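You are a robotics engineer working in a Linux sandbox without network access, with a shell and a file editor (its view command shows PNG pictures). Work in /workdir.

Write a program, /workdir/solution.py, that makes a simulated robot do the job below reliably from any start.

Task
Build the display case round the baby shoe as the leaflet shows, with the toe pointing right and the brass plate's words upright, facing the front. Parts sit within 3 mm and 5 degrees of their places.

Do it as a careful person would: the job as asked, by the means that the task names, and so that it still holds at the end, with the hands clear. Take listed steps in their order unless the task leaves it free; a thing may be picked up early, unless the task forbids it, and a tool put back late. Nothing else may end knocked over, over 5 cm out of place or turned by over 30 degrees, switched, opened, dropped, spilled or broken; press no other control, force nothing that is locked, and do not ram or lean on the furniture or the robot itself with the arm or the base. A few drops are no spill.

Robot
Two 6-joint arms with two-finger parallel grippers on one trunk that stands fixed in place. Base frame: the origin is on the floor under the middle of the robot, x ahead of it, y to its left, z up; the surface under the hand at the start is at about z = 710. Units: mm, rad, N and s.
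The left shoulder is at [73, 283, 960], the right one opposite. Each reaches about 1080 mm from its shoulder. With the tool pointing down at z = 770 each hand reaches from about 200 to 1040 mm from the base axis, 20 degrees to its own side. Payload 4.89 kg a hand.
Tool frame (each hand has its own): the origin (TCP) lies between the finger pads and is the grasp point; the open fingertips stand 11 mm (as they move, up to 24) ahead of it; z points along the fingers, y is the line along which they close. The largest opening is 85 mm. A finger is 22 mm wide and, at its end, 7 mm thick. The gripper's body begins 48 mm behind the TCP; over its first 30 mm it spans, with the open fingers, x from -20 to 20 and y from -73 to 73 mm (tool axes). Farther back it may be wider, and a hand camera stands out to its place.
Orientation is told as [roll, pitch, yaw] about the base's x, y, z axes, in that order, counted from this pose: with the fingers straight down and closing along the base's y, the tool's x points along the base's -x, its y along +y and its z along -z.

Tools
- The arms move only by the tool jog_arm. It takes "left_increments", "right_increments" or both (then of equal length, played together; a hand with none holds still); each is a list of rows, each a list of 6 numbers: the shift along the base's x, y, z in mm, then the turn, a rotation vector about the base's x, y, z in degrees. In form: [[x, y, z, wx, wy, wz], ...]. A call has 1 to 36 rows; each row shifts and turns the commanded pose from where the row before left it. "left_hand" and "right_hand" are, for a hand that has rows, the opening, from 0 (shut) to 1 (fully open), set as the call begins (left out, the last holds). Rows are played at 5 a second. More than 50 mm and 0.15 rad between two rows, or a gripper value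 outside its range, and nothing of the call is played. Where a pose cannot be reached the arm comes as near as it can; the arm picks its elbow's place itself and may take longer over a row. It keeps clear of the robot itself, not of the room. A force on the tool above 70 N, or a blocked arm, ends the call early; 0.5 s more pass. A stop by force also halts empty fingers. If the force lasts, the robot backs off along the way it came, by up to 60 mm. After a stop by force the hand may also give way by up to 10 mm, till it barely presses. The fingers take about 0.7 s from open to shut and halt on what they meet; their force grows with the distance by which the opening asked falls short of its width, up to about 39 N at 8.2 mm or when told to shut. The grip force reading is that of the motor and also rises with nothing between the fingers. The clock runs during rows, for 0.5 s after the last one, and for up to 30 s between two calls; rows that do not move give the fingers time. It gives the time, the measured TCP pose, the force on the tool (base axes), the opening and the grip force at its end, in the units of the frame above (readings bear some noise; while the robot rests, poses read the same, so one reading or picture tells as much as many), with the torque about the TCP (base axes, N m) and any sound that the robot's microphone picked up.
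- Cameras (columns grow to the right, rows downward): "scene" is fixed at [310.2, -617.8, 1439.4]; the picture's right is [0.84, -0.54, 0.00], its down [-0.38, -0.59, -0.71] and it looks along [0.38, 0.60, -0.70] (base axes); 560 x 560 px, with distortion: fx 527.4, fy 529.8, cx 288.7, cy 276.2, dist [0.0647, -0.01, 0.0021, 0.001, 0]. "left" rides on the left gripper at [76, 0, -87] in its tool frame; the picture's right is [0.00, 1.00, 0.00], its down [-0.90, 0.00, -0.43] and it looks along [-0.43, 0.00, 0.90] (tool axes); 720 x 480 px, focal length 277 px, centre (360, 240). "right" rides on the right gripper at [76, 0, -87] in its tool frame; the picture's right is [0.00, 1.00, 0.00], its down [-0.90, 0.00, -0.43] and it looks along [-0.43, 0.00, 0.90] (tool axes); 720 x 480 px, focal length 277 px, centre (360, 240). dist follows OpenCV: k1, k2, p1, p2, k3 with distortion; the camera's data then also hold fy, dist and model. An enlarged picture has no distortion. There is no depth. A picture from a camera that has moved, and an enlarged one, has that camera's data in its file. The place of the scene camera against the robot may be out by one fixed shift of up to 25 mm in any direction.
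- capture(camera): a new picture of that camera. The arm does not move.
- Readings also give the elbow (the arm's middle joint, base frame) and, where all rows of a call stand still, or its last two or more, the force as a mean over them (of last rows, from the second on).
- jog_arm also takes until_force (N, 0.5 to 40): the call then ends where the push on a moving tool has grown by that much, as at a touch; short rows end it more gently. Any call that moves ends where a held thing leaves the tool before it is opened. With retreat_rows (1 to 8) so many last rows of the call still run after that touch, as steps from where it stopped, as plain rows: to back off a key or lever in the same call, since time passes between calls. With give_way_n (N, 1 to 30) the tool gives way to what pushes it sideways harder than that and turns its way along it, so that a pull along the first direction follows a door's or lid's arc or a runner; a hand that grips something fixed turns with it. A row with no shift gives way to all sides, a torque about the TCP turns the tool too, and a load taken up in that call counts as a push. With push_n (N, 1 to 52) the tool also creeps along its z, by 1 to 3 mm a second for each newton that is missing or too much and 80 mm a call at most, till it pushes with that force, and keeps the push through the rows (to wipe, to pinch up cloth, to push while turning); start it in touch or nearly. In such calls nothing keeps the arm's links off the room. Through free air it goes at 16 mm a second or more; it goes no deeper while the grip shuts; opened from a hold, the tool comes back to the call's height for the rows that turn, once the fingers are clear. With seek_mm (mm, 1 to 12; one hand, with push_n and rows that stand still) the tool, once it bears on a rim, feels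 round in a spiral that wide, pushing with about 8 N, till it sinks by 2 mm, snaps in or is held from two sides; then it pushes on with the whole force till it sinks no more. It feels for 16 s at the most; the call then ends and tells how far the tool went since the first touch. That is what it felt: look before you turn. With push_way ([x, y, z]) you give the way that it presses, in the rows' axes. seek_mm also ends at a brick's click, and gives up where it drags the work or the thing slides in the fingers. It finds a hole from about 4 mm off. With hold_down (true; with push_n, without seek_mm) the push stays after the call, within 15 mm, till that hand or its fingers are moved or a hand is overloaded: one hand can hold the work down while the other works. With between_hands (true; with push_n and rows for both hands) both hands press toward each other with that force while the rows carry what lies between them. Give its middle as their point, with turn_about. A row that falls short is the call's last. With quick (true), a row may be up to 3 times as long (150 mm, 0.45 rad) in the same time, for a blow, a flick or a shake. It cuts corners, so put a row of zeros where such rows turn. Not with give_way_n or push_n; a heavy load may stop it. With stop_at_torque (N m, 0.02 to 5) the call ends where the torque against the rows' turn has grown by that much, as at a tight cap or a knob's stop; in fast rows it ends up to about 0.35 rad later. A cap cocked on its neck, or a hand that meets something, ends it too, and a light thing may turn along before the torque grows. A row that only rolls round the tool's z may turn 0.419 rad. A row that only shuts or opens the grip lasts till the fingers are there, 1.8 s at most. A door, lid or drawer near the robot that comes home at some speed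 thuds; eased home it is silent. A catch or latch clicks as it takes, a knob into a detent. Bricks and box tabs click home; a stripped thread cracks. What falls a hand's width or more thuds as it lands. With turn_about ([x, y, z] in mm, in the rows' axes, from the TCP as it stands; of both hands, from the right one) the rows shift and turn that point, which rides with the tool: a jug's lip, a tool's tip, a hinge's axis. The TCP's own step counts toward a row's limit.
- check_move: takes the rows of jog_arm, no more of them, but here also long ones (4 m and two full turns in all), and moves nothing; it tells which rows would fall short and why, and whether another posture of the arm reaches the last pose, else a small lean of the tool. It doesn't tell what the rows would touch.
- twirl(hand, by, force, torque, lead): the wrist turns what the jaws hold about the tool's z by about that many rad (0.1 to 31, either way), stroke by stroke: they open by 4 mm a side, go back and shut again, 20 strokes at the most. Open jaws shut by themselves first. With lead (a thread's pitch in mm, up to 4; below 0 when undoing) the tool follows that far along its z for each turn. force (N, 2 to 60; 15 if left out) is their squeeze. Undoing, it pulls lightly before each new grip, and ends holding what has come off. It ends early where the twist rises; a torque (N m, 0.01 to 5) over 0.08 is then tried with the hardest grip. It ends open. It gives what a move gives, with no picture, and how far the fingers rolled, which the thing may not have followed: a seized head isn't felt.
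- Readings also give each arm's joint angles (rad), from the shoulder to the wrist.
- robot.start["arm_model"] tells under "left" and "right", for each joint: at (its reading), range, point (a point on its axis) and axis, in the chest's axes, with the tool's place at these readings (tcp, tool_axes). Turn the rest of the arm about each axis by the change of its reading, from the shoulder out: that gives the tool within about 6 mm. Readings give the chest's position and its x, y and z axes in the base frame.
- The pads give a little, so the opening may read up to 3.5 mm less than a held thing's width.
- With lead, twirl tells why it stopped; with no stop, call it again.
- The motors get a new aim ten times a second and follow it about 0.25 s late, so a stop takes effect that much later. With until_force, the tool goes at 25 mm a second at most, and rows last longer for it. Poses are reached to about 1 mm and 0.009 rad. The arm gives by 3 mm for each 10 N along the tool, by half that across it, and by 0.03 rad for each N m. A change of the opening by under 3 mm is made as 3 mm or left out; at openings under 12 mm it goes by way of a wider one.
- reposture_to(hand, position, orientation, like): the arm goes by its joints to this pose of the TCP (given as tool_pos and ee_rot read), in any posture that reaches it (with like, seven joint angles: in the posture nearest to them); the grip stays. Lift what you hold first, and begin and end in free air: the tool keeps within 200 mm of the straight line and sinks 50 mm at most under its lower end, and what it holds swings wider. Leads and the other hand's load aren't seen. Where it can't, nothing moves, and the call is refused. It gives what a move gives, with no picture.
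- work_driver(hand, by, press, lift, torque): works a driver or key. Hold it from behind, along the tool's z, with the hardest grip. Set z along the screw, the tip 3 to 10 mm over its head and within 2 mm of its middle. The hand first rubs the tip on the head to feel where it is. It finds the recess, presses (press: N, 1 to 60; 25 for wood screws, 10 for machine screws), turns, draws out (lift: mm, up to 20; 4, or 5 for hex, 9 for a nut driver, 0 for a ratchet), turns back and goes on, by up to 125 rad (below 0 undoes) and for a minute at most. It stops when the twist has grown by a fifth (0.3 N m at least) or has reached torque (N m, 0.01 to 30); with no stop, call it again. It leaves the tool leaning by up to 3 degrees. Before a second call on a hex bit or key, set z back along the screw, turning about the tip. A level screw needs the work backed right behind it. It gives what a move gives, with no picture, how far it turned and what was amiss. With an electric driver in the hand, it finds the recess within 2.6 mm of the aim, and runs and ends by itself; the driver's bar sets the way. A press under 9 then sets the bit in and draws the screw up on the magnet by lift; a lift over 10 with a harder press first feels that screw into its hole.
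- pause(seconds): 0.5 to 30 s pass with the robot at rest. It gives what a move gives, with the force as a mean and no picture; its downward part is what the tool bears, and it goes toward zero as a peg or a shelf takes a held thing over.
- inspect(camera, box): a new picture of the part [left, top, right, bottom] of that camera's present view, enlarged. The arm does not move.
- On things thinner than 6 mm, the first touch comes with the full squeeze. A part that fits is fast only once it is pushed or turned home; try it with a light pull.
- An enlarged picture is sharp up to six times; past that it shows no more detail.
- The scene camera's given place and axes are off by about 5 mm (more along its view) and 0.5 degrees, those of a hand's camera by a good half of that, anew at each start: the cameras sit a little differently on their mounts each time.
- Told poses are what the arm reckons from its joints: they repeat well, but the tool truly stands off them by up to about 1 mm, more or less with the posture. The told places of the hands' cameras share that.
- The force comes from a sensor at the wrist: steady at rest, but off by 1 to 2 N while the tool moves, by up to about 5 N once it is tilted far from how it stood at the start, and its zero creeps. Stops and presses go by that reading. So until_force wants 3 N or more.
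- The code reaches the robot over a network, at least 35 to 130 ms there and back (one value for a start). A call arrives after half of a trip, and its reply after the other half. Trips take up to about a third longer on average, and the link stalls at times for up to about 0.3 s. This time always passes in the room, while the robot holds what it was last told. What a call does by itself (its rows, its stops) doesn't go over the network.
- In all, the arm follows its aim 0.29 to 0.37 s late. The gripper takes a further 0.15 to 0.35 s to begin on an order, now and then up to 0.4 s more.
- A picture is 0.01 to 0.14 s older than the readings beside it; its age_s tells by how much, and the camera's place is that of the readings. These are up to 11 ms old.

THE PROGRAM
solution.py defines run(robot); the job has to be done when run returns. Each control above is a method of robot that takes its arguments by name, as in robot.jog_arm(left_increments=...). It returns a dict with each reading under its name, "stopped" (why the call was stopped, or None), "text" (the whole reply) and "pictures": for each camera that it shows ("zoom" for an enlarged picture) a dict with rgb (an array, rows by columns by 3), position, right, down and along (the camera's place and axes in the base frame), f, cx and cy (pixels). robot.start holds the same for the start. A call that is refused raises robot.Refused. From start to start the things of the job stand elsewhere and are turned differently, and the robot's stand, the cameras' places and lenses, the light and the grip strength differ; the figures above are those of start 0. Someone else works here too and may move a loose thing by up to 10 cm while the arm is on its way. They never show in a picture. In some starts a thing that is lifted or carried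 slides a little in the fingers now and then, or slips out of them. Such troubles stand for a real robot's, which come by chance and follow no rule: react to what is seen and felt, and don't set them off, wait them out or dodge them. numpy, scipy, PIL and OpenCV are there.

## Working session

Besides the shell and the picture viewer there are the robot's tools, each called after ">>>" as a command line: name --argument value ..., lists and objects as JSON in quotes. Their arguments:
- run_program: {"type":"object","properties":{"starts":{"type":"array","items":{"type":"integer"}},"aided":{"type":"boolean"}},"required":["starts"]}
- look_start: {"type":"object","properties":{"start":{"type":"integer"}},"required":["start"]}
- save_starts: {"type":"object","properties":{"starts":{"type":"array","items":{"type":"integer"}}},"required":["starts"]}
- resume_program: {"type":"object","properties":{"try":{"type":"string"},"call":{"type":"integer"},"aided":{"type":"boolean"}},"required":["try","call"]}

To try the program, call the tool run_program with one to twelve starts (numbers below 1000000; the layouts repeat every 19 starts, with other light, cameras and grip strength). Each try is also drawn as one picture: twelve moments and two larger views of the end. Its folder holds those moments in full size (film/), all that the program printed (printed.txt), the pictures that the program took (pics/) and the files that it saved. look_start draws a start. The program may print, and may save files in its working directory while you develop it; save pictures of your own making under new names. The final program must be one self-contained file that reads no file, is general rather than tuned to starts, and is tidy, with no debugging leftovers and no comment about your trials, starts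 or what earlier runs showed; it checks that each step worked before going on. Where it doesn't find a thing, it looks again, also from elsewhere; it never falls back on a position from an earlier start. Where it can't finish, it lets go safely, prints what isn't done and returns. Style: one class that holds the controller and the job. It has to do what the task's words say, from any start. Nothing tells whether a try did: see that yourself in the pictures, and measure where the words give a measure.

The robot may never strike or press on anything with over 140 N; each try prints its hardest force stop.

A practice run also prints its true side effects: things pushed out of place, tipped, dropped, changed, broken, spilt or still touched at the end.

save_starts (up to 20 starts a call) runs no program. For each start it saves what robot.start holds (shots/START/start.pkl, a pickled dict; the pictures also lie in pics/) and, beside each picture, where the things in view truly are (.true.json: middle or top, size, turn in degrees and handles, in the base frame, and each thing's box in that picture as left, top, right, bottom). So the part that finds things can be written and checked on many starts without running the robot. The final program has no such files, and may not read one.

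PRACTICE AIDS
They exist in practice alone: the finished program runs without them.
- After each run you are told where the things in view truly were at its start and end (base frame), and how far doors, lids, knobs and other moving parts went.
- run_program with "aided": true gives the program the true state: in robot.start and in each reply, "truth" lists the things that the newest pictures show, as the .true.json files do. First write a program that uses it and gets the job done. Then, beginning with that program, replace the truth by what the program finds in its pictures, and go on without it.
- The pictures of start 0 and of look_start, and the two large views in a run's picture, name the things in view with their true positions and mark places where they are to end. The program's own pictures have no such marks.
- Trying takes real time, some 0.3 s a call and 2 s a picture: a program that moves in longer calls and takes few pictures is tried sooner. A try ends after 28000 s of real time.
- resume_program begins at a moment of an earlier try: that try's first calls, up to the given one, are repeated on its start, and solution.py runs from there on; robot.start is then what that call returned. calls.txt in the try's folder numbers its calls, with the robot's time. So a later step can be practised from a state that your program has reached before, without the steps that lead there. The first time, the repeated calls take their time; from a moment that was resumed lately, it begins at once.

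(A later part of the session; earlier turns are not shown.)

```bash
cd /workdir; cat src/25_kit.py; cat dev/log.py; cat dev/mk.sh dev/rs.sh
```

```text
def grips(anchors, width, pitches, bites=(12,), skews=(0,), yaws=(0,), play=14):
    """Grips, best first. At an anchor the jaws close along its y, and the fingertips reach past it by the bite.
    With a skew the hand comes in rolled against the part, which then swings into line as it is lifted."""
    found = []
    for rank, (bite, skew, pitch, anchor) in enumerate(product(bites, skews, pitches, anchors)):
        depth = bite + 11 * abs(np.sin(np.radians(pitch)))
        middle = frame((0, 0, depth / 2 - fingertip_lead(width)))
        opening = width + play + (depth + 1) * abs(np.tan(np.radians(skew)))
        for yaw in yaws:
            pose = anchor @ frame(pitch=pitch) @ frame((0, 0, fingertip_lead(width) - bite), yaw)
            found.append(Grip(rank, pose, pose @ middle @ frame(roll=skew) @ inv(middle), width, opening, False))
    return found


def rated(candidates, bounds):
    """Those grips that get hold of the part, ranked by how much of it the pads cover and how well it balances."""
    middle, found = corners_of(np.eye(4), bounds).mean(0), []
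    for grip in candidates:
        tip = -fingertip_lead(grip.width)
        cover = -gap((grip.pose, np.array([solid(11, 100, tip, tip + 37)])), (np.eye(4), bounds))
        if cover > 1.2:
            rank = 20 / min(cover, 20) + tilt_of(inv(grip.pose) @ grip.approach) / 10
            found.append(grip._replace(rank=rank + norm(apply(grip.pose, [0, 0, tip]) - middle) / 40, shallow=cover < 4))
    return found


def turns(yaws, rolls=(0,), height=0.0):
    """Turns about a part's middle; a roll of 180 puts it upside down."""
    return [frame((0, 0, height * roll / 180), yaw, 0, roll) for roll, yaw in product(rolls, yaws)]


def postures(pitches=(0,), rolls=(0,), yaws=range(0, 360, 30)):
    return [frame((0, 0, 0), *angles) for angles in product(yaws, pitches, rolls)]


def kind(shape, bounds, **traits):
    """A sort of thing. outline: what a search looks for; pressed: its shape in a grip; bounds: the room it takes;
    turns: those that leave it the same; aliases: those that only a close look tells apart; entry: the height over
    its seat at which it enters; grips: those to fit it with; spare_grips: those to take it up from any pose;
    rests: groups of sites and postures to set it down in, best first."""
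    bounds = np.array(bounds, float)
    plain = Kind(shape, shape, shape, bounds, turns([0]), turns([0]), 0.0, [], [], [])._replace(**traits)
    return plain._replace(spare_grips=rated(plain.spare_grips, bounds))


def box_kind(shape, hx, hy, height, **traits):
    outline = make_shape(block_edges(hx, hy, 0, height), [], 3.0, paint=shape.spots)
    return kind(shape, [solid(hx, hy, 0, height)], outline=outline, **traits)


def rim_anchors(half, height):
    """Anchors along the top edge and one side edge of a sheet."""
    top = [frame((0, y, height), -90) for y in np.linspace(10 - half, half - 10, round(half / 15))]
    side = [frame((0, half, z), -90, -90) for z in np.linspace(10, height - 10, max(1, round(height / 30)))]
    return top + side


def rim_grips(anchors):
    return (grips(anchors, 3, range(-60, 61, 15), (20, 10, 3), play=10)
            + grips(anchors, 3, range(-45, 46, 15), (14, 8, 4), (-36, -24, -12, 12, 24, 36), play=6))


def pane_kind(half, colour, offsets):
    return box_kind(sheet_shape(half, 99, colour), 1.5, half, 99, turns=turns((0, 180), (0, 180), 99), entry=POST_HEIGHT,
                    grips=grips([frame((0, y, 86), -90) for y in offsets], 3, (-25, -35, -12)),
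                    spare_grips=rim_grips(rim_anchors(half, 99)),
                    rests=[(RACK_SITES, postures(yaws=[0])), (RACK_SITES, postures(rolls=[90], yaws=[0]))])


def plate_kind():
    flips = turns((0, 180), (0, 180), 32)
    by_its_ends = grips([frame((0, 0, z)) for z in (8, 16, 24)], 70, range(-165, 181, 15), range(-10, 13, 2),
                        yaws=(0, 180), play=11)
    return box_kind(sheet_shape(35, 32, BRASS), 1.5, 35, 32, aliases=flips, entry=9,
                    grips=grips([frame((0, 0, 30.5))], 3, [0], yaws=(-90, 90)),
                    spare_grips=by_its_ends + rim_grips([flip @ anchor for flip, anchor in product(flips, rim_anchors(35, 32))]),
                    rests=[(RACK_SITES, postures(yaws=(0, 180))),
                           (OPEN_SITES, postures([90], yaws=(-105, 105)) + postures([-90], yaws=(-75, 75))),
                           (RACK_SITES, postures(rolls=(-90, 90), yaws=(0, 180)))])


def post_kind():
    return box_kind(post_shape(), 9, 9, POST_HEIGHT, turns=turns(range(0, 360, 90)), entry=10,
                    aliases=turns([0], (0, 180), POST_HEIGHT), grips=grips([frame((0, 0, 86))], 18, (-25, -35, -12, -45)),
                    spare_grips=grips([frame((0, 0, z)) for z in range(14, 87, 18)], 18, range(-165, 181, 15),
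                                      (12, 7, 3, 0, -4), play=10),
                    rests=[(OPEN_SITES, postures(yaws=(0, 30, 60))), (OPEN_SITES, postures([90], yaws=(-105, 105)))])


def pad_kind():
    across = grips([frame((0, y, 9)) for y in range(-54, 55, 18)], 58, range(-90, 91, 15), (6, 0, -5))
    by_its_faces = grips([frame((29, y, 9), 90, 0, 90) for y in (-30, 0, 30)], PAD_HEIGHT, (-30, 0, 30), [20])
    return kind(pad_shape(), [solid(29, 67, 0, PAD_HEIGHT)], turns=turns((0, 180), (0, 180), PAD_HEIGHT), entry=5,
                grips=grips([frame((0, y, 19.4), -90) for y in (0, -12, 12, -24, 24, -36, 36)], 58, [0]),
                spare_grips=across + by_its_faces,
                rests=[(OPEN_SITES, postures(yaws=(-30, 0, 30))), (OPEN_SITES, postures([45]))])


def shoe_kind():
    across = grips([frame((-2, y, 19)) for y in (0, 12, 30)], 39, range(-165, 181, 15), (12, 4), (-15, 0, 15), (0, 180), 26)
    by_its_sole = grips([frame((0, y, 18), yaw, 0, 90) for y, yaw in product((-15, 0), (-90, 90))], 36, (-30, 0, 30),
                        (12, 4), (-15, 0, 15), (0, 180), 34)
    return kind(shoe_shape(), [solid(26.5, 30, 0, 30, 0, -30), solid(20, 30, 0, 50, -1, 30)], pressed=shoe_shape(0.86),
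                grips=[grip for yaw in (-90, 90) for grip in grips([frame((-2, y, 19), yaw) for y in (0, 12)], 39, (0, -15), play=26)],
                spare_grips=across + by_its_sole,
                rests=[(OPEN_SITES, postures()), (OPEN_SITES, postures((-30, 30)) + postures(rolls=(-35, 35))),
                       (OPEN_SITES, postures(rolls=(-70, 70)))])


def lid_kind():
    return kind(lid_shape(), [solid(64.5, 102.5, 0, 14), solid(12, 12, 14, 37)], turns=turns((0, 180)),
                aliases=turns([0], (0, 180), 14), entry=LID_SKIRT,
                grips=[grip for yaw in (0, 90) for grip in grips([frame((0, 0, 31), yaw)], 24, (-20, -30, -8))],
                spare_grips=grips([frame((0, 0, 31), yaw) for yaw in range(0, 180, 15)], 24, range(-50, 51, 10), (12, 6)),
                rests=[([LID_SITE], postures(yaws=(-20, 0, 20))), ([LID_SITE], postures((-20, 0, 20), (-20, 0, 20)))])


def thing(name, sort, place=None, home=None):
    """One thing, with its place on the plinth and the site where it comes packed."""
    return SimpleNamespace(name=name, kind=sort, place=place, home=home, pose=None, lost=True, fitted=False)


def make_plinth():
    fittings = [solid(12.5, 12.5, 0, 10, x, y) for x, y in rectangle(SOCKET_X, SOCKET_Y)]
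    fittings += [solid(32.8, 70.8, 0, 5), solid(5, 38.8, 0, 9, SLOT_X), solid(80, 112, -PLINTH_HEIGHT, 0, -8)]
    return thing("plinth", kind(plinth_shape(), fittings, outline=stone_shape()))


def make_board(side):
    shape = board_shape(side)
    return thing(f"{side} board", kind(shape, [*shape.solids, solid(150, 120, -BOARD_HEIGHT, 0)]))


def make_parts():
    """The parts in the leaflet's order."""
    post, short_pane = post_kind(), pane_kind(44.5, GLASS, (5,))
    return [thing("felt pad", pad_kind(), frame(), ("left", (-110, -35, 0))),
            thing("brass plate", plate_kind(), frame((SLOT_X, 0, 0)), RACK_SITES[4]),
            thing("baby shoe", shoe_kind(), frame((0, 0, PAD_HEIGHT))),
            thing("back right post", post, frame((SOCKET_X, -SOCKET_Y, 0)), ("left", (-40, -90, 0))),
            thing("back left post", post, frame((SOCKET_X, SOCKET_Y, 0)), ("left", (-40, -30, 0))),
            thing("front right post", post, frame((-SOCKET_X, -SOCKET_Y, 0)), ("left", (-40, 30, 0))),
            thing("front left post", post, frame((-SOCKET_X, SOCKET_Y, 0)), ("left", (-40, 90, 0))),
            thing("long pane", pane_kind(82.5, GLASS, (30, 10)), frame((-SOCKET_X, 0, 0)), RACK_SITES[2]),
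            thing("back panel", pane_kind(82.5, BLUE, (30, 10)), frame((SOCKET_X, 0, 0)), RACK_SITES[3]),
            thing("right pane", short_pane, frame((0, -SOCKET_Y, 0), 90), RACK_SITES[1]),
            thing("left pane", short_pane, frame((0, SOCKET_Y, 0), 90), RACK_SITES[0]),
            thing("lid", lid_kind(), frame((0, 0, POST_HEIGHT - LID_SKIRT)), LID_SITE)]


import pickle, traceback, time as _time
from PIL import Image
np.set_printoptions(suppress=True,linewidth=220,precision=2)
_L=open('log.txt','w'); _n=[0]
def L(*a): print(*a,file=_L,flush=True)
def P(p): return '[%.1f %.1f %.1f | y%.1f t%.1f]'%(*p[:3,3],yaw_of(p),tilt_of(p))
def D(p): return delta_of(p)*[1,1,1,57.3,57.3,57.3]
_conv=CaseBuilder.convincing
def conv(self,view,item,fit,others):
    ok=_conv(self,view,item,fit,others); _n[0]+=1; sh=item.kind.shape
    L(f'  #{_n[0]} {"ok " if ok else "BAD"} {item.name} s={fit.support:.2f} n={fit.count} p={paint_match(view,sh,fit.pose,others):.2f}',P(fit.pose), '' if item.pose is None else np.round(D(inv(item.pose)@fit.pose),1))
    pickle.dump((cv2.imencode('.jpg',np.clip(view.image+.5,0,255).astype(np.uint8),[1,97])[1],*view[1:],item.name,fit.pose,item.pose,others,None if self.held is None else self.held.pose),open(f'v{_n[0]:03d}.pkl','wb'))
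    return ok
CaseBuilder.convincing=conv
_play=CaseBuilder.play
def play(self,hand,rows,**o):
    r=_play(self,hand,rows,**o); g=self.reading
    if not r or 'until_force' in o or any('hand' in k for k in o) or 'push_n' in o:
        L(f'    c{_c[0]} t={g["time_s"]:.0f} {hand[0]} d={np.sum(rows,0)[:3]} at',P(self.read_pose(hand)),'F',g[hand+'_contact_force'],'w',g[hand+'_grip_width'],*[f'{k}={v:.2f}' for k,v in o.items() if 'hand' in k],('STOP '+str(g['stopped']).replace('the force on the tool changed by as much as was asked','touch').replace('stopped in ','').split('; the commanded')[0][:130]) if not r else '')
    for k in g:
        if k.startswith(hand+' hand '): L('    KEY',k,g[k])
    if 'sound' in g['text'] or 'heard' in g['text']: L('    SOUND',[l for l in g['text'].split('\n') if 'sound' in l or 'heard' in l])
    return r
CaseBuilder.play=play
def trace(name,fmt=lambda self,a,r:''):
    f=getattr(CaseBuilder,name)
    def g(self,*a,**k):
        L(f'> {name}',*[x.name if hasattr(x,'name') else x for x in a if isinstance(x,(str,SimpleNamespace))],f'c{_c[0]}')
        try: r=f(self,*a,**k)
        except RuntimeError as e: L(f'! {name}: {e}'); raise
        s=fmt(self,a,r)
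        if s: L(f'< {name}',s)
        return r
    setattr(CaseBuilder,name,g)
for n in ('install','find','pull_plinth','line_up','review','empty_hand','slide_board','set_down','rescue','survey'):
    if hasattr(CaseBuilder,n): trace(n)
trace('calibrate',lambda s,a,r:f'{D(s.lens_offset[a[0]])} {P(s.plinth.pose)}')
trace('insert',lambda s,a,r:f'{r} {s.held_miss(a[0])}')
trace('check',lambda s,a,r:f'{a[1].name} {min((D(inv(s.plinth.pose@a[1].place@t)@a[1].pose) for t in a[1].kind.turns),key=norm)}')
_c=[0]
trace('plan_rescue',lambda s,a,r:'NONE' if r is None else f'{r.hand} cost {r.cost:.1f} rank {r.grip.rank:.1f} skew {tilt_of(inv(r.grip.pose)@r.grip.approach):.0f} hand {P(r.start@r.grip.approach)} -> {P(r.end@r.grip.pose)} part {P(r.end)}')
_step=CaseBuilder.step
def snapshot(self):
    st={k:v for k,v in vars(self).items() if k in('mounts','lens_offset','table','unsurveyed','failed_grips','slides')}
    held=None if self.held is None else {**vars(self.held),'part':self.held.part.name,'grip':tuple(self.held.grip)}
    pickle.dump(dict(st=st,lens={h:{k:self.lens[h][k] for k in('f','cx','cy')} for h in SIDE},things={t.name:{k:v for k,v in vars(t).items() if k in('pose','lost','fitted')} for t in self.things},
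        held=held,doubtful=[t.name for t in self.doubtful],start={k:self.robot.start[k] for k in('chest position','arm_model')},call=_c[0]),open(f'state{_c[0]}.pkl','wb'))
def step(self):
    snapshot(self)
    try: return _step(self)
    except Exception as e: L(f'!! c{_c[0]} {e}'); raise
CaseBuilder.step=step
_lr=CaseBuilder.look_round
def lr(self,*a):
    V=_lr(self,*a); _n[0]+=1; L(f'  round #{_n[0]} {len(V)} views c{_c[0]}')
    pickle.dump(dict(views=[(cv2.imencode('.jpg',np.clip(v.image+.5,0,255).astype(np.uint8),[1,97])[1],*v[1:]) for v in V],things={t.name:t.pose for t in self.known()},points=a[0],truth=list(_T)),open(f'r{_n[0]:03d}.pkl','wb')); return V
CaseBuilder.look_round=lr
_hone=hone
def hone(views,shape,pose,others=()):
    f=_hone(views,shape,pose,others)
    if f.support>0.65: L(f'   hone s={f.support:.3f} n={f.count} p={np.mean([paint_match(v,shape,f.pose,others) for v in views]):.2f}',P(f.pose))
    return f
trace('locate',lambda s,a,r:f'{r} {P(a[0].pose) if r else ""} fitted={a[0].fitted}')
def revive(robot,blob):
    import base64; S=pickle.loads(base64.b64decode(blob)); robot=Count(robot)
    pic=dict(position=[0,0,0],right=[1,0,0],down=[0,1,0],along=[0,0,1],rgb=np.zeros((480,720,3)))
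    robot.start={**robot.start,**S['start'],'pictures':{h:{**S['lens'][h],**pic} for h in SIDE}}
    b=CaseBuilder(robot); vars(b).update(S['st']); _c[0]=S['call']; N={t.name:t for t in b.things}
    for n,d in S['things'].items(): vars(N[n]).update(d)
    b.doubtful=[N[n] for n in S['doubtful']]
    if S['held']: b.held=SimpleNamespace(**{**S['held'],'part':N[S['held']['part']],'grip':Grip(*S['held']['grip'])})
    return b
_T=[]
def TR(name): return [(t['centre'],t['yaw']+90,t['tilt']) for t in _T if t['name']==name]
class Count:
    def __init__(s,r): s.r=r; s.start=r.start; s.Refused=r.Refused
    def __getattr__(s,n):
        def f(**k):
            _c[0]+=1; r=getattr(s.r,n)(**k)
            if 'truth' in r and r['truth']: _T[:]=r['truth']['things'] if isinstance(r['truth'],dict) else r['truth']
            return r
        return f
_run=run
def run(robot):
    t=_time.time()
    try: _run(Count(robot))
    except Exception: L(traceback.format_exc()); print(traceback.format_exc()[-150:])
    L('real',_time.time()-t)
#!/bin/bash
cd /workdir; cat src/*.py > dev/final.py; cat dev/final.py dev/log.py "$@" > solution.py; python -m py_compile solution.py && wc -l dev/final.py
#!/bin/bash
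# rs.sh rundir call snippet : builds solution.py that revives the state and calls body(b)
cd /workdir; { echo; echo "_BLOB='$(base64 -w0 runs/$1/state$2.pkl)'"; cat $3; cat <<'F'
def run(robot):
    t=_time.time()
    try: body(revive(robot,_BLOB))
    except Exception: L(traceback.format_exc()); print(traceback.format_exc()[-150:])
    L('real',_time.time()-t)
F
} > dev/_rs.py; dev/mk.sh dev/_rs.py
```

```bash
cd /workdir; ls runs/021_start112 | head -20; grep -n "install back panel" -A22 runs/021_start112/log.txt | cut -c1-200 | head -50
```

```text
calls.txt
film
film.png
log.txt
pics
printed.txt
r028.pkl
r029.pkl
r101.pkl
r102.pkl
r103.pkl
r104.pkl
r105.pkl
r106.pkl
r107.pkl
r108.pkl
r109.pkl
r110.pkl
r111.pkl
r112.pkl
255:> install back panel c290
256-    c292 t=536 l d=[0. 0. 0.] at [843.6 263.3 892.4 | y-91.8 t24.8] F [1.1, -1.5, -1.0] w 16.7 left_hand=0.20 
257-  #90 ok  back panel s=1.00 n=277 p=0.59 [843.2 228.2 718.5 | y-1.9 t0.1] [-0.1 -0.2  0.2 -0.1  0.1  0.1]
258-    c294 t=539 l d=[  0.66   0.13 -36.7 ] at [844.5 263.1 855.4 | y-91.8 t24.8] F [1.2, -1.5, -0.8] w 16.7 
259-  #91 ok  back panel s=1.00 n=271 p=0.51 [842.5 228.3 718.5 | y-2.0 t0.2] [-0.6  0.1 -0.  -0.1  0.2 -0.1]
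260-    c296 t=540 l d=[-0.23  0.56  0.23] at [844.3 263.8 855.7 | y-92.2 t25.3] F [1.4, -0.5, -1.0] w 16.7 
261-    c297 t=544 l d=[ -0.17  -0.13 -40.07] at [844.6 263.7 815.3 | y-92.2 t25.3] F [1.3, -0.7, -1.5] w 16.7 
262-    c298 t=546 l d=[0. 0. 0.] at [844.7 263.7 815.4 | y-92.0 t25.1] F [1.3, -1.2, -0.7] w 2.9 left_hand=0.00 
263-    c299 t=548 l d=[ 0.  0. 18.] at [844.7 263.8 833.3 | y-92.0 t25.1] F [0.5, -0.6, -2.6] w 2.9 
264-> line_up c300
265-  #92 ok  plinth s=0.97 n=375 p=0.83 [749.2 -76.7 735.1 | y-1.8 t0.1] [-0.6 -0.6  0.8  0.  -0.  -0.2]
266-  #93 ok  plinth s=0.88 n=550 p=0.82 [749.6 -76.5 734.2 | y-1.6 t0.0] [ 0.4  0.2 -0.9 -0.1 -0.   0.2]
267-  #94 ok  back panel s=1.00 n=357 p=0.87 [799.3 -72.8 847.5 | y-2.2 t4.0] [-0.4  4.8 -4.5  4.1  0.3 -0.3]
268-    c307 t=565 l d=[ 0.12  1.86 -2.39] at [801.0 -40.0 947.1 | y-91.2 t28.7] F [1.0, -1.3, -2.3] w 2.9 
269-    c308 t=567 l d=[-0.48 -0.24 -1.92] at [800.5 -40.5 944.7 | y-91.8 t29.3] F [1.7, -1.1, -2.2] w 2.9 
270-  #95 ok  plinth s=0.97 n=408 p=0.85 [749.2 -76.6 735.0 | y-1.8 t0.1] [-0.4 -0.1  0.8  0.1 -0.  -0.2]
271-  #96 ok  plinth s=0.88 n=501 p=0.74 [749.5 -76.4 734.2 | y-1.6 t0.1] [ 0.3  0.2 -0.7 -0.1 -0.   0.2]
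272-  #97 ok  back panel s=0.99 n=357 p=0.77 [799.3 -78.2 845.7 | y-1.8 t0.1] [-0.1  0.3 -0.3  0.2  0.  -0. ]
273-> insert c314
274-    c315 t=578 l d=[ 0.01  2.14 -7.03] at [800.2 -38.5 937.9 | y-91.7 t31.3] F [1.4, -1.1, -1.4] w 2.9 
275-    c317 t=581 l d=[ 0.8   0.15 -4.19] at [801.3 -37.9 937.7 | y-91.7 t31.2] F [1.4, -1.0, -1.9] w 2.9 
276-    c319 t=584 l d=[-0.6  -0.15 -3.99] at [800.6 -38.0 938.0 | y-91.7 t31.2] F [1.8, -1.2, -1.9] w 2.9 
277-    c320 t=586 l d=[ 0.   0.  -6.5] at [800.7 -38.2 931.5 | y-91.7 t31.2] F [1.8, -0.6, -1.3] w 2.9 
```

```bash
cd /workdir; sed -n 278,305p runs/021_start112/log.txt | cut -c1-220; ls runs/021_start112/pics | tail -130 | head -40 | tr '\n' ' '; cat dev/ov.py
```

```text
    c321 t=588 l d=[ 0.08  2.8  -0.  ] at [800.6 -35.4 931.8 | y-91.7 t31.2] F [1.3, -0.9, -1.8] w 2.9 
    c322 t=590 l d=[ 0.  0. -6.] at [800.8 -35.3 927.1 | y-91.8 t31.9] F [1.8, -0.9, 1.6] w 2.9 
    c323 t=592 l d=[-0.31 -4.81 -4.7 ] at [800.7 -41.0 924.5 | y-91.7 t29.9] F [0.9, -0.2, 4.0] w 2.9 
    c324 t=597 l d=[  0.     0.   -86.51] at [800.5 -40.0 848.1 | y-91.5 t28.7] F [1.3, -0.4, -0.1] w 2.9 STOP row 22 (left hand): touch
< insert False [-0.2   1.13 14.32]
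> line_up c325
  #98 ok  plinth s=0.97 n=413 p=0.84 [749.1 -76.6 734.9 | y-1.8 t0.1] [-0.4 -0.3  0.7  0.1  0.  -0.2]
  #99 ok  plinth s=0.87 n=501 p=0.74 [749.4 -76.1 734.4 | y-1.6 t0.1] [ 0.3  0.5 -0.5 -0.1  0.   0.2]
  #100 BAD back panel s=0.42 n=333 p=0.84 [798.5 -97.7 857.8 | y-1.4 t8.4] [ -0.1 -20.1  13.7  -9.1   0.    0.2]
! line_up: the back panel is not seen in the fingers
! install: the back panel is not seen in the fingers
!! c331 the back panel is not seen in the fingers
> empty_hand c331
    c332 t=614 l d=[0. 0. 0.] at [800.3 -41.0 944.0 | y-91.5 t28.6] F [0.9, -1.5, -2.4] w 2.9 left_hand=0.00 
> set_down c332
    c333 t=616 l d=[ 0.  0. 18.] at [800.1 -41.0 961.9 | y-91.5 t28.6] F [1.4, -0.5, -1.6] w 2.9 
    c335 t=625 l d=[-0.93 -0.34 -3.  ] at [572.9 -392.0 849.1 | y-87.8 t29.3] F [1.7, -1.0, -0.9] w 2.9 
    c336 t=627 l d=[  0.     0.   -50.78] at [573.0 -391.8 839.5 | y-87.8 t29.2] F [1.5, -0.4, -1.5] w 2.9 STOP row 11 (left hand): touch
    c338 t=630 l d=[ 1.26 -0.   -3.  ] at [573.8 -392.0 844.8 | y-87.8 t29.3] F [1.2, -1.2, -1.7] w 2.9 
    c339 t=632 l d=[  0.     0.   -46.48] at [573.7 -392.0 839.7 | y-87.8 t29.2] F [0.8, -0.4, -1.8] w 2.9 STOP row 7 (left hand): touch
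    c341 t=635 l d=[-1.4  -0.17 -3.  ] at [572.3 -391.5 844.6 | y-87.8 t29.3] F [1.4, -0.8, -1.2] w 2.9 
    c343 t=638 l d=[-0.3  -0.57 -3.5 ] at [572.3 -392.2 845.6 | y-87.8 t29.3] F [1.6, -1.1, -1.5] w 2.9 
    c344 t=640 l d=[  0.     0.   -47.28] at [572.1 -392.2 839.8 | y-87.8 t29.2] F [0.8, -0.6, -0.7] w 2.9 STOP row 7 (left hand): touch
    c346 t=643 l d=[ 2.9   0.53 -3.  ] at [575.1 -392.0 845.3 | y-87.8 t29.3] F [0.7, -1.3, -1.9] w 2.9 
    c347 t=646 l d=[  0.     0.   -47.02] at [575.2 -392.0 832.4 | y-87.8 t29.3] F [1.6, -1.1, 0.3] w 2.9 STOP row 12 (left hand): touch
    c349 t=648 l d=[-3.9  0.  -3. ] at [571.9 -391.8 837.5 | y-88.0 t29.2] F [3.7, -0.8, -1.1] w 3.2 
    c351 t=651 l d=[-0.2  0.4 -4.3] at [571.5 -391.7 839.7 | y-87.8 t29.2] F [1.5, -0.4, -1.1] w 2.9 STOP row 4 (left hand): touch
    c352 t=652 l d=[  0.     0.   -41.35] at [571.5 -391.3 839.5 | y-87.8 t29.2] F [1.5, 0.1, -1.2] w 2.9 STOP row 4 (left hand): touch
855_zoom.json 855_zoom.png 857_zoom.json 857_zoom.png 859_zoom.json 859_zoom.png 861_zoom.json 861_zoom.png 863_zoom.json 863_zoom.png 865_zoom.json 865_zoom.png 869_zoom.json 869_zoom.png 871_zoom.json 871_zoom.png 873_zoom.json 873_zoom.png 875_zoom.json 875_zoom.png 877_zoom.json 877_zoom.png 879_zoom.json 879_zoom.png 883_zoom.json 883_zoom.png 885_zoom.json 885_zoom.png 887_zoom.json 887_zoom.png 889_zoom.json 889_zoom.png 891_zoom.json 891_zoom.png 893_zoom.json 893_zoom.png 896_zoom.json 896_zoom.png 898_zoom.json 898_zoom.png """ov.py rundir n n n ... : overlays"""
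from core import *
ITEMS={t.name:t for t in [make_plinth(),make_board('left'),make_board('right'),*make_parts()]}
def ld(run,n):
    jpg,pose,f,c,sc,name,fit,prev,others,held=pickle.load(open(f'{run}/v{int(n):03d}.pkl','rb'))
    return View(cv2.imdecode(jpg,1).astype(np.float32),pose,f,c,sc),name,fit,prev,others,held
if __name__=='__main__':
    import os
    run=sys.argv[1] if '/' in sys.argv[1] else glob.glob(f'/workdir/runs/{sys.argv[1]}')[0]; ims=[]
    for n in sys.argv[2:]:
        v,name,fit,prev,others,held=ld(run,n.rstrip('r'))
        im=draw(v,[] if n.endswith('r') else [(ITEMS[name].kind.shape,fit,others)],1,1.25); cv2.putText(im,f'{n} {name}',(5,20),0,.7,(255,255,0),2); ims.append(im)
    if len(ims)>4: ims=[cv2.resize(i,None,fx=.7,fy=.7,interpolation=cv2.INTER_AREA) for i in ims]
    show(ims,3 if len(ims)>4 else min(2,len(ims)))
```

```bash
cd /workdir; sed -n 306,322p runs/021_start112/log.txt | cut -c1-220; cd dev; python ov.py 021_start112 95r 97 98r 100
```

```text
    c354 t=655 l d=[ 4.56 -0.34 -3.  ] at [576.2 -392.0 844.6 | y-87.8 t29.3] F [0.9, -0.9, -1.6] w 2.9 
    c356 t=658 l d=[-0.44  0.16 -4.1 ] at [576.1 -391.8 843.9 | y-87.8 t29.3] F [1.2, -1.1, -1.0] w 2.9 
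    c357 t=660 l d=[  0.     0.   -45.58] at [576.0 -391.7 839.6 | y-87.8 t29.2] F [1.1, 0.1, -0.8] w 2.9 STOP row 7 (left hand): touch
    c359 t=663 l d=[-5.23 -0.03 -3.  ] at [570.2 -391.8 844.8 | y-87.8 t29.3] F [1.5, -0.8, -1.9] w 2.9 
    c360 t=665 l d=[  0.     0.   -46.48] at [570.2 -391.7 839.7 | y-87.8 t29.2] F [1.4, -0.8, -0.9] w 2.9 STOP row 6 (left hand): touch
    c362 t=668 l d=[ 4.46 -0.37 -3.  ] at [575.1 -392.1 844.2 | y-87.8 t29.3] F [1.2, -0.8, -1.1] w 2.9 
    c363 t=670 l d=[  0.     0.   -45.88] at [575.5 -391.9 839.9 | y-87.8 t29.3] F [1.4, -0.7, -0.5] w 2.9 STOP row 7 (left hand): touch
    c364 t=672 l d=[0. 0. 0.] at [575.0 -392.8 839.9 | y-87.8 t29.3] F [1.5, -0.7, -0.7] w 16.7 left_hand=0.20 
    SOUND ['heard: thud']
> find back panel c366
> locate back panel c366
    c369 t=688 r d=[0. 0. 0.] at [584.8 -492.5 974.5 | y100.2 t20.1] F [-0.2, 0.2, 0.9] w 85.1 right_hand=1.00 
  round #101 6 views c380
< locate False  fitted=False
> locate back panel c380
    c382 t=732 r d=[0. 0. 0.] at [628.0 -543.3 974.1 | y100.1 t20.1] F [-0.9, 0.0, 1.0] w 85.1 right_hand=1.00 
  round #102 6 views c393
```

View /workdir/dev/a.png

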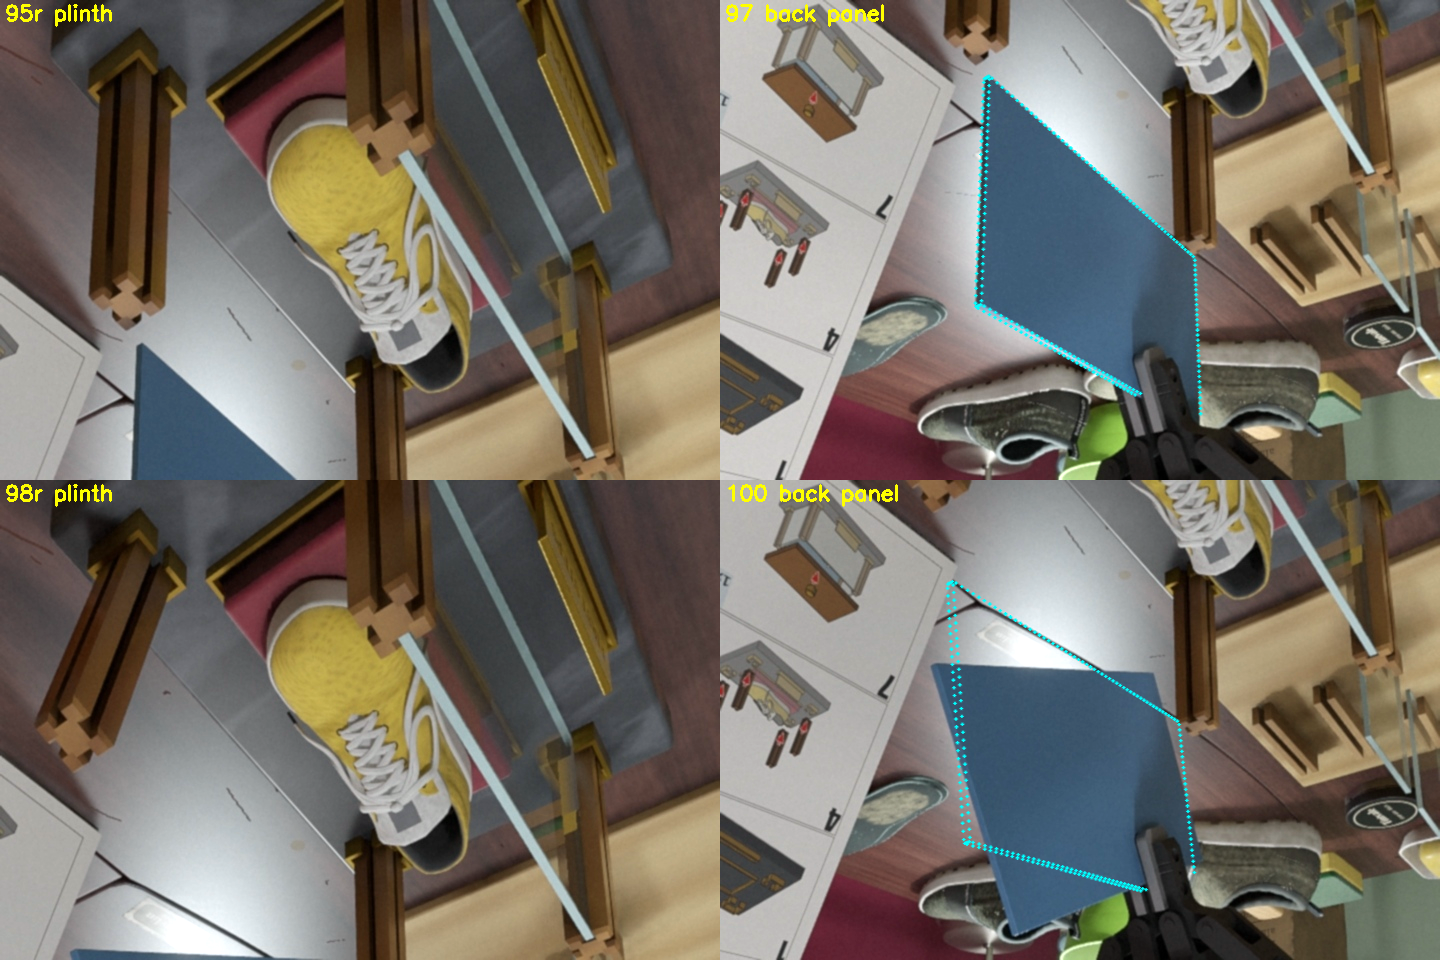

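```bash
cd /workdir; grep -n "c461 the left pane sits" -B32 runs/021_start118/log.txt | cut -c1-200; grep -n "c175 the baby shoe" -B8 runs/021_start118/log.txt | cut -c1-200
```

```text
375-  #133 ok  plinth s=0.90 n=458 p=0.84 [763.8 -40.0 734.2 | y2.0 t0.1] [ 0.4 -0.  -0.2 -0.   0.   0. ]
376-  #134 ok  right pane s=0.98 n=113 p=0.50 [767.2 -128.3 734.6 | y92.2 t0.1] [-0.3 -0.3  0.4  0.  -0.1  0.2]
377-< check right pane [-0.34 -0.26  0.35  0.01 -0.07  0.2 ]
378-> install left pane c430
379-    c432 t=830 l d=[0. 0. 0.] at [731.5 323.1 893.3 | y-88.1 t24.8] F [0.2, 0.6, 0.8] w 16.8 left_hand=0.20 
380-  #135 ok  left pane s=0.93 n=147 p=0.50 [734.0 310.4 718.6 | y1.7 t0.1] [ 0.1 -2.4 -0.1 -0.   0.1 -0.1]
381-    c434 t=833 l d=[  1.86  -2.62 -37.49] at [733.5 321.0 855.9 | y-88.1 t24.8] F [-0.2, 0.2, 0.6] w 16.8 
382-  #136 ok  left pane s=0.93 n=177 p=0.50 [733.7 313.0 718.6 | y1.8 t0.1] [-0.2  2.6  0.  -0.1  0.1  0. ]
383-    c436 t=835 l d=[-0.19  2.27 -0.08] at [733.6 322.5 856.0 | y-88.1 t24.8] F [-0.1, 0.2, 0.7] w 16.8 
384-    c437 t=839 l d=[ -0.27   0.77 -40.18] at [734.1 324.0 815.1 | y-88.1 t24.8] F [-0.2, 0.3, 1.5] w 16.8 
385-    c438 t=841 l d=[0. 0. 0.] at [734.0 324.0 815.2 | y-88.1 t24.8] F [-0.4, 0.3, 1.3] w 2.8 left_hand=0.00 
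386-    c439 t=843 l d=[ 0.  0. 18.] at [734.0 323.9 832.9 | y-88.1 t24.8] F [-0.5, 0.5, -0.5] w 2.8 
387-> line_up c440
388-  #137 ok  plinth s=0.93 n=179 p=0.64 [763.5 -40.3 734.2 | y2.0 t0.1] [-0.4 -0.2  0.   0.  -0.  -0.1]
389-  #138 ok  plinth s=0.97 n=391 p=0.77 [763.6 -40.1 734.4 | y2.0 t0.1] [ 0.1  0.2  0.1 -0.   0.   0.1]
390-  #139 ok  left pane s=0.87 n=374 p=0.50 [761.1 47.2 852.0 | y91.9 t0.1] [-0.3 -0.5 -0.   0.1 -0.1  0.1]
391-> insert c446
392-    c447 t=861 l d=[ -4.85   0.68 -12.84] at [744.1 48.0 935.6 | y2.4 t28.4] F [0.6, 0.0, 0.6] w 2.8 
393-    c449 t=864 l d=[ 0.45 -0.02 -4.04] at [744.6 47.5 935.8 | y1.9 t28.4] F [0.2, 0.3, 1.0] w 2.8 
394-    c450 t=867 l d=[ 0.   0.  -6.5] at [744.5 47.4 929.3 | y1.9 t28.4] F [0.7, 0.0, 0.6] w 2.8 
395-    c451 t=869 l d=[-2.8 -0.1 -0. ] at [741.9 47.5 929.5 | y1.9 t28.4] F [0.2, 0.6, 0.6] w 2.8 
396-    c452 t=871 l d=[ 0.  0. -6.] at [741.8 47.6 923.2 | y1.9 t28.4] F [0.5, 0.6, 0.7] w 2.8 
397-    c453 t=873 l d=[ 7.05  0.31 -3.3 ] at [748.6 48.2 920.1 | y2.1 t24.8] F [-0.2, 0.4, 0.8] w 2.8 
398-    c454 t=879 l d=[  0.     0.   -84.18] at [749.3 48.4 836.8 | y2.1 t24.8] F [0.5, 0.1, 1.1] w 2.8 
399-    c455 t=882 l d=[ 0.    0.   -9.38] at [749.5 48.2 831.2 | y2.1 t24.8] F [0.8, 0.7, 1.6] w 2.8 STOP row 13 (left hand): touch
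400-< insert True [ 0.49 -0.12  0.28]
401-    c456 t=884 l d=[0. 0. 0.] at [749.5 48.2 831.2 | y2.1 t24.8] F [0.3, 1.0, 1.2] w 16.8 left_hand=0.20 
402-> check left left pane c458
403-  #140 ok  plinth s=0.96 n=514 p=0.89 [763.9 -40.0 734.2 | y2.0 t0.1] [ 0.3  0.1 -0.1 -0.   0.  -0. ]
404-  #141 ok  left pane s=0.85 n=113 p=0.50 [763.6 48.2 734.7 | y91.6 t0.0] [ 0.2 -2.7  0.6  0.  -0.  -0.4]
405-! check: the left pane sits off its place
406-! install: the left pane sits off its place
407:!! c461 the left pane sits off its place
142-    c169 t=300 r d=[ 0.    0.   -6.95] at [763.3 -40.8 784.6 | y-87.9 t1.3] F [0.5, 0.5, 1.0] w 36.0 STOP row 8 (right hand): touch
143-< insert True [ 0.65 -0.05  0.76]
144-    c170 t=303 r d=[0. 0. 0.] at [763.3 -40.8 784.6 | y-87.9 t1.3] F [0.1, 0.4, 0.4] w 65.6 right_hand=0.76 
145-> check right baby shoe c172
146-  #64 ok  plinth s=0.96 n=750 p=0.93 [763.7 -40.1 734.5 | y1.9 t0.0] [-0.3  0.3 -0.   0.1 -0.  -0. ]
147-  #65 ok  baby shoe s=0.99 n=156 p=0.90 [767.0 -40.6 752.6 | y1.1 t0.0] [ 3.3 -0.6  0.1  0.   0.  -0.8]
148-! check: the baby shoe sits off its place
149-! install: the baby shoe sits off its place
150:!! c175 the baby shoe sits off its place
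```

```bash
cd /workdir; grep -n "install left pane c425" -A62 runs/021_start115/log.txt | grep -v "ok  plinth" | cut -c1-170 | tail -n +9
```

```text
383-    c434 t=890 l d=[ 0.  0. 18.] at [840.6 403.0 833.0 | y-84.2 t25.0] F [0.1, 0.1, 2.6] w 2.8 
384-> line_up c435
387-  #124 ok  left pane s=0.93 n=376 p=0.50 [794.1 142.4 853.0 | y86.5 t0.6] [ 0.5  1.4  1.3 -0.4 -0.3  0. ]
388-> insert c441
389-    c442 t=907 l d=[ -1.63  -0.13 -13.79] at [784.0 143.3 935.4 | y-3.5 t27.8] F [-0.6, -0.3, 0.7] w 2.8 
390-    c444 t=910 l d=[-0.07 -0.41 -4.14] at [783.9 142.4 935.3 | y-3.5 t27.8] F [-0.5, -0.7, 0.5] w 2.8 
391-    c445 t=912 l d=[ 0.   0.  -6.5] at [784.0 142.2 928.6 | y-3.5 t27.9] F [-1.2, -0.9, 2.0] w 2.8 
392-    c446 t=914 l d=[-2.79  0.17 -0.  ] at [781.9 142.6 928.6 | y-3.5 t27.9] F [-1.1, -0.5, 0.5] w 2.8 
393-    c447 t=916 l d=[ 0.  0. -6.] at [781.7 142.6 928.3 | y-3.5 t28.2] F [-0.7, -0.7, 2.1] w 2.8 STOP row 5 (left hand): touch
394-< insert False [-0.36 -0.19 98.93]
395-> line_up c448
398-  #127 ok  left pane s=0.92 n=375 p=0.50 [795.1 141.3 844.1 | y86.5 t3.7] [-0.2  0.2  0.1 -0.1  0.1 -0.1]
399-    c455 t=929 l d=[ 6.59 -0.11  2.98] at [788.0 142.9 942.2 | y-3.7 t24.6] F [-1.1, -0.8, 0.5] w 2.8 
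400-    c456 t=930 l d=[ 0.08 -1.08 -0.03] at [787.7 141.7 942.1 | y-3.7 t24.6] F [-1.1, -0.4, 0.1] w 2.8 
403-  #130 ok  left pane s=0.92 n=376 p=0.50 [795.7 141.1 845.9 | y86.6 t0.3] [-0.1 -0.3 -0.2  0.1 -0.   0.1]
404-> insert c462
405-    c463 t=942 l d=[-4.22  1.55 -6.73] at [783.7 143.3 935.9 | y-3.5 t27.7] F [-0.8, -0.8, 0.2] w 2.8 
406-    c465 t=944 l d=[ 0.21 -0.19 -4.76] at [783.8 143.3 934.7 | y-3.5 t27.7] F [-0.7, -0.9, 0.6] w 2.8 
407-    c467 t=947 l d=[ 0.21 -0.48 -3.47] at [783.8 142.4 935.4 | y-3.5 t27.7] F [-1.1, -0.4, 0.3] w 2.8 
408-    c468 t=950 l d=[ 0.   0.  -6.5] at [783.9 142.3 929.0 | y-3.5 t27.7] F [-1.0, -0.4, 0.8] w 2.8 
409-    c469 t=951 l d=[-2.79  0.17 -0.  ] at [781.9 142.8 928.9 | y-3.5 t27.7] F [-0.7, -0.7, 0.7] w 2.8 
410-    c470 t=953 l d=[ 0.  0. -6.] at [782.1 142.7 928.6 | y-3.5 t27.9] F [-1.0, -0.4, 2.3] w 2.8 STOP row 5 (left hand): touch
411-< insert False [-0.33 -0.17 99.01]
412-> line_up c471
415-  #133 ok  left pane s=0.93 n=375 p=0.50 [794.6 141.2 844.2 | y86.6 t3.3] [0.1 0.4 0.1 0.  0.  0.1]
416-    c478 t=966 l d=[ 6.5  -0.12  2.58] at [787.6 143.0 941.9 | y-3.5 t24.4] F [-1.2, -0.7, 0.1] w 2.8 
417-    c479 t=968 l d=[ 0.91 -0.78  0.21] at [788.8 141.7 941.8 | y-3.5 t24.4] F [-1.4, -0.5, -0.1] w 2.8 
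420-  #136 ok  left pane s=0.91 n=376 p=0.50 [795.8 140.7 846.2 | y86.6 t0.4] [-0.2  0.4 -0.1  0.1  0.  -0.1]
421-> insert c485
422-    c486 t=979 l d=[-4.86  2.12 -6.76] at [784.9 143.6 935.8 | y-4.1 t28.2] F [-0.7, -0.7, 0.6] w 2.8 
423-    c488 t=982 l d=[ 0.31 -0.23 -4.05] at [784.9 143.4 935.1 | y-4.1 t28.1] F [-1.1, -0.5, 0.4] w 2.8 
424-    c490 t=985 l d=[-0.79 -0.23 -4.05] at [783.8 142.9 934.8 | y-4.1 t28.1] F [-0.8, -0.5, 0.5] w 2.8 
425-    c491 t=987 l d=[ 0.   0.  -6.5] at [783.7 142.8 929.1 | y-4.1 t28.1] F [-0.6, -0.2, 0.4] w 2.8 
426-    c492 t=989 l d=[-2.79  0.17 -0.  ] at [780.8 143.6 929.2 | y-4.1 t28.1] F [-0.9, -0.3, 1.0] w 2.8 
427-    c493 t=991 l d=[ 0.  0. -6.] at [781.4 143.4 923.4 | y-4.1 t28.1] F [-0.9, -0.3, 0.6] w 2.8 
428-    c494 t=994 l d=[ 6.98 -0.17 -3.97] at [787.8 143.5 919.1 | y-3.5 t25.2] F [-0.7, -0.5, 0.6] w 2.8 
429-    c495 t=999 l d=[  0.     0.   -83.73] at [788.2 143.2 838.1 | y-3.5 t25.5] F [-2.0, -0.6, 5.6] w 2.8 
430-    c496 t=1000 l d=[  0.     0.   -11.27] at [788.1 143.1 838.3 | y-3.5 t25.3] F [-1.4, -0.6, 1.9] w 2.8 STOP row 5 (left hand): touch
431-< insert False [ 0.54 -0.35  7.94]
432-> line_up c497
435-  #139 ok  left pane s=0.93 n=390 p=0.50 [793.6 142.9 836.8 | y86.6 t0.9] [ 0.1  2.  -6.5  1.  -0.2  0. ]
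436-    c504 t=1018 l d=[ 0.31 -0.9   9.39] at [788.6 142.6 948.3 | y-3.5 t25.8] F [-0.8, -0.5, 0.2] w 2.8 
437-    c505 t=1020 l d=[-0.16 -0.09  0.29] at [788.5 142.6 948.3 | y-3.5 t25.8] F [-0.9, -0.5, -0.1] w 2.8 
```

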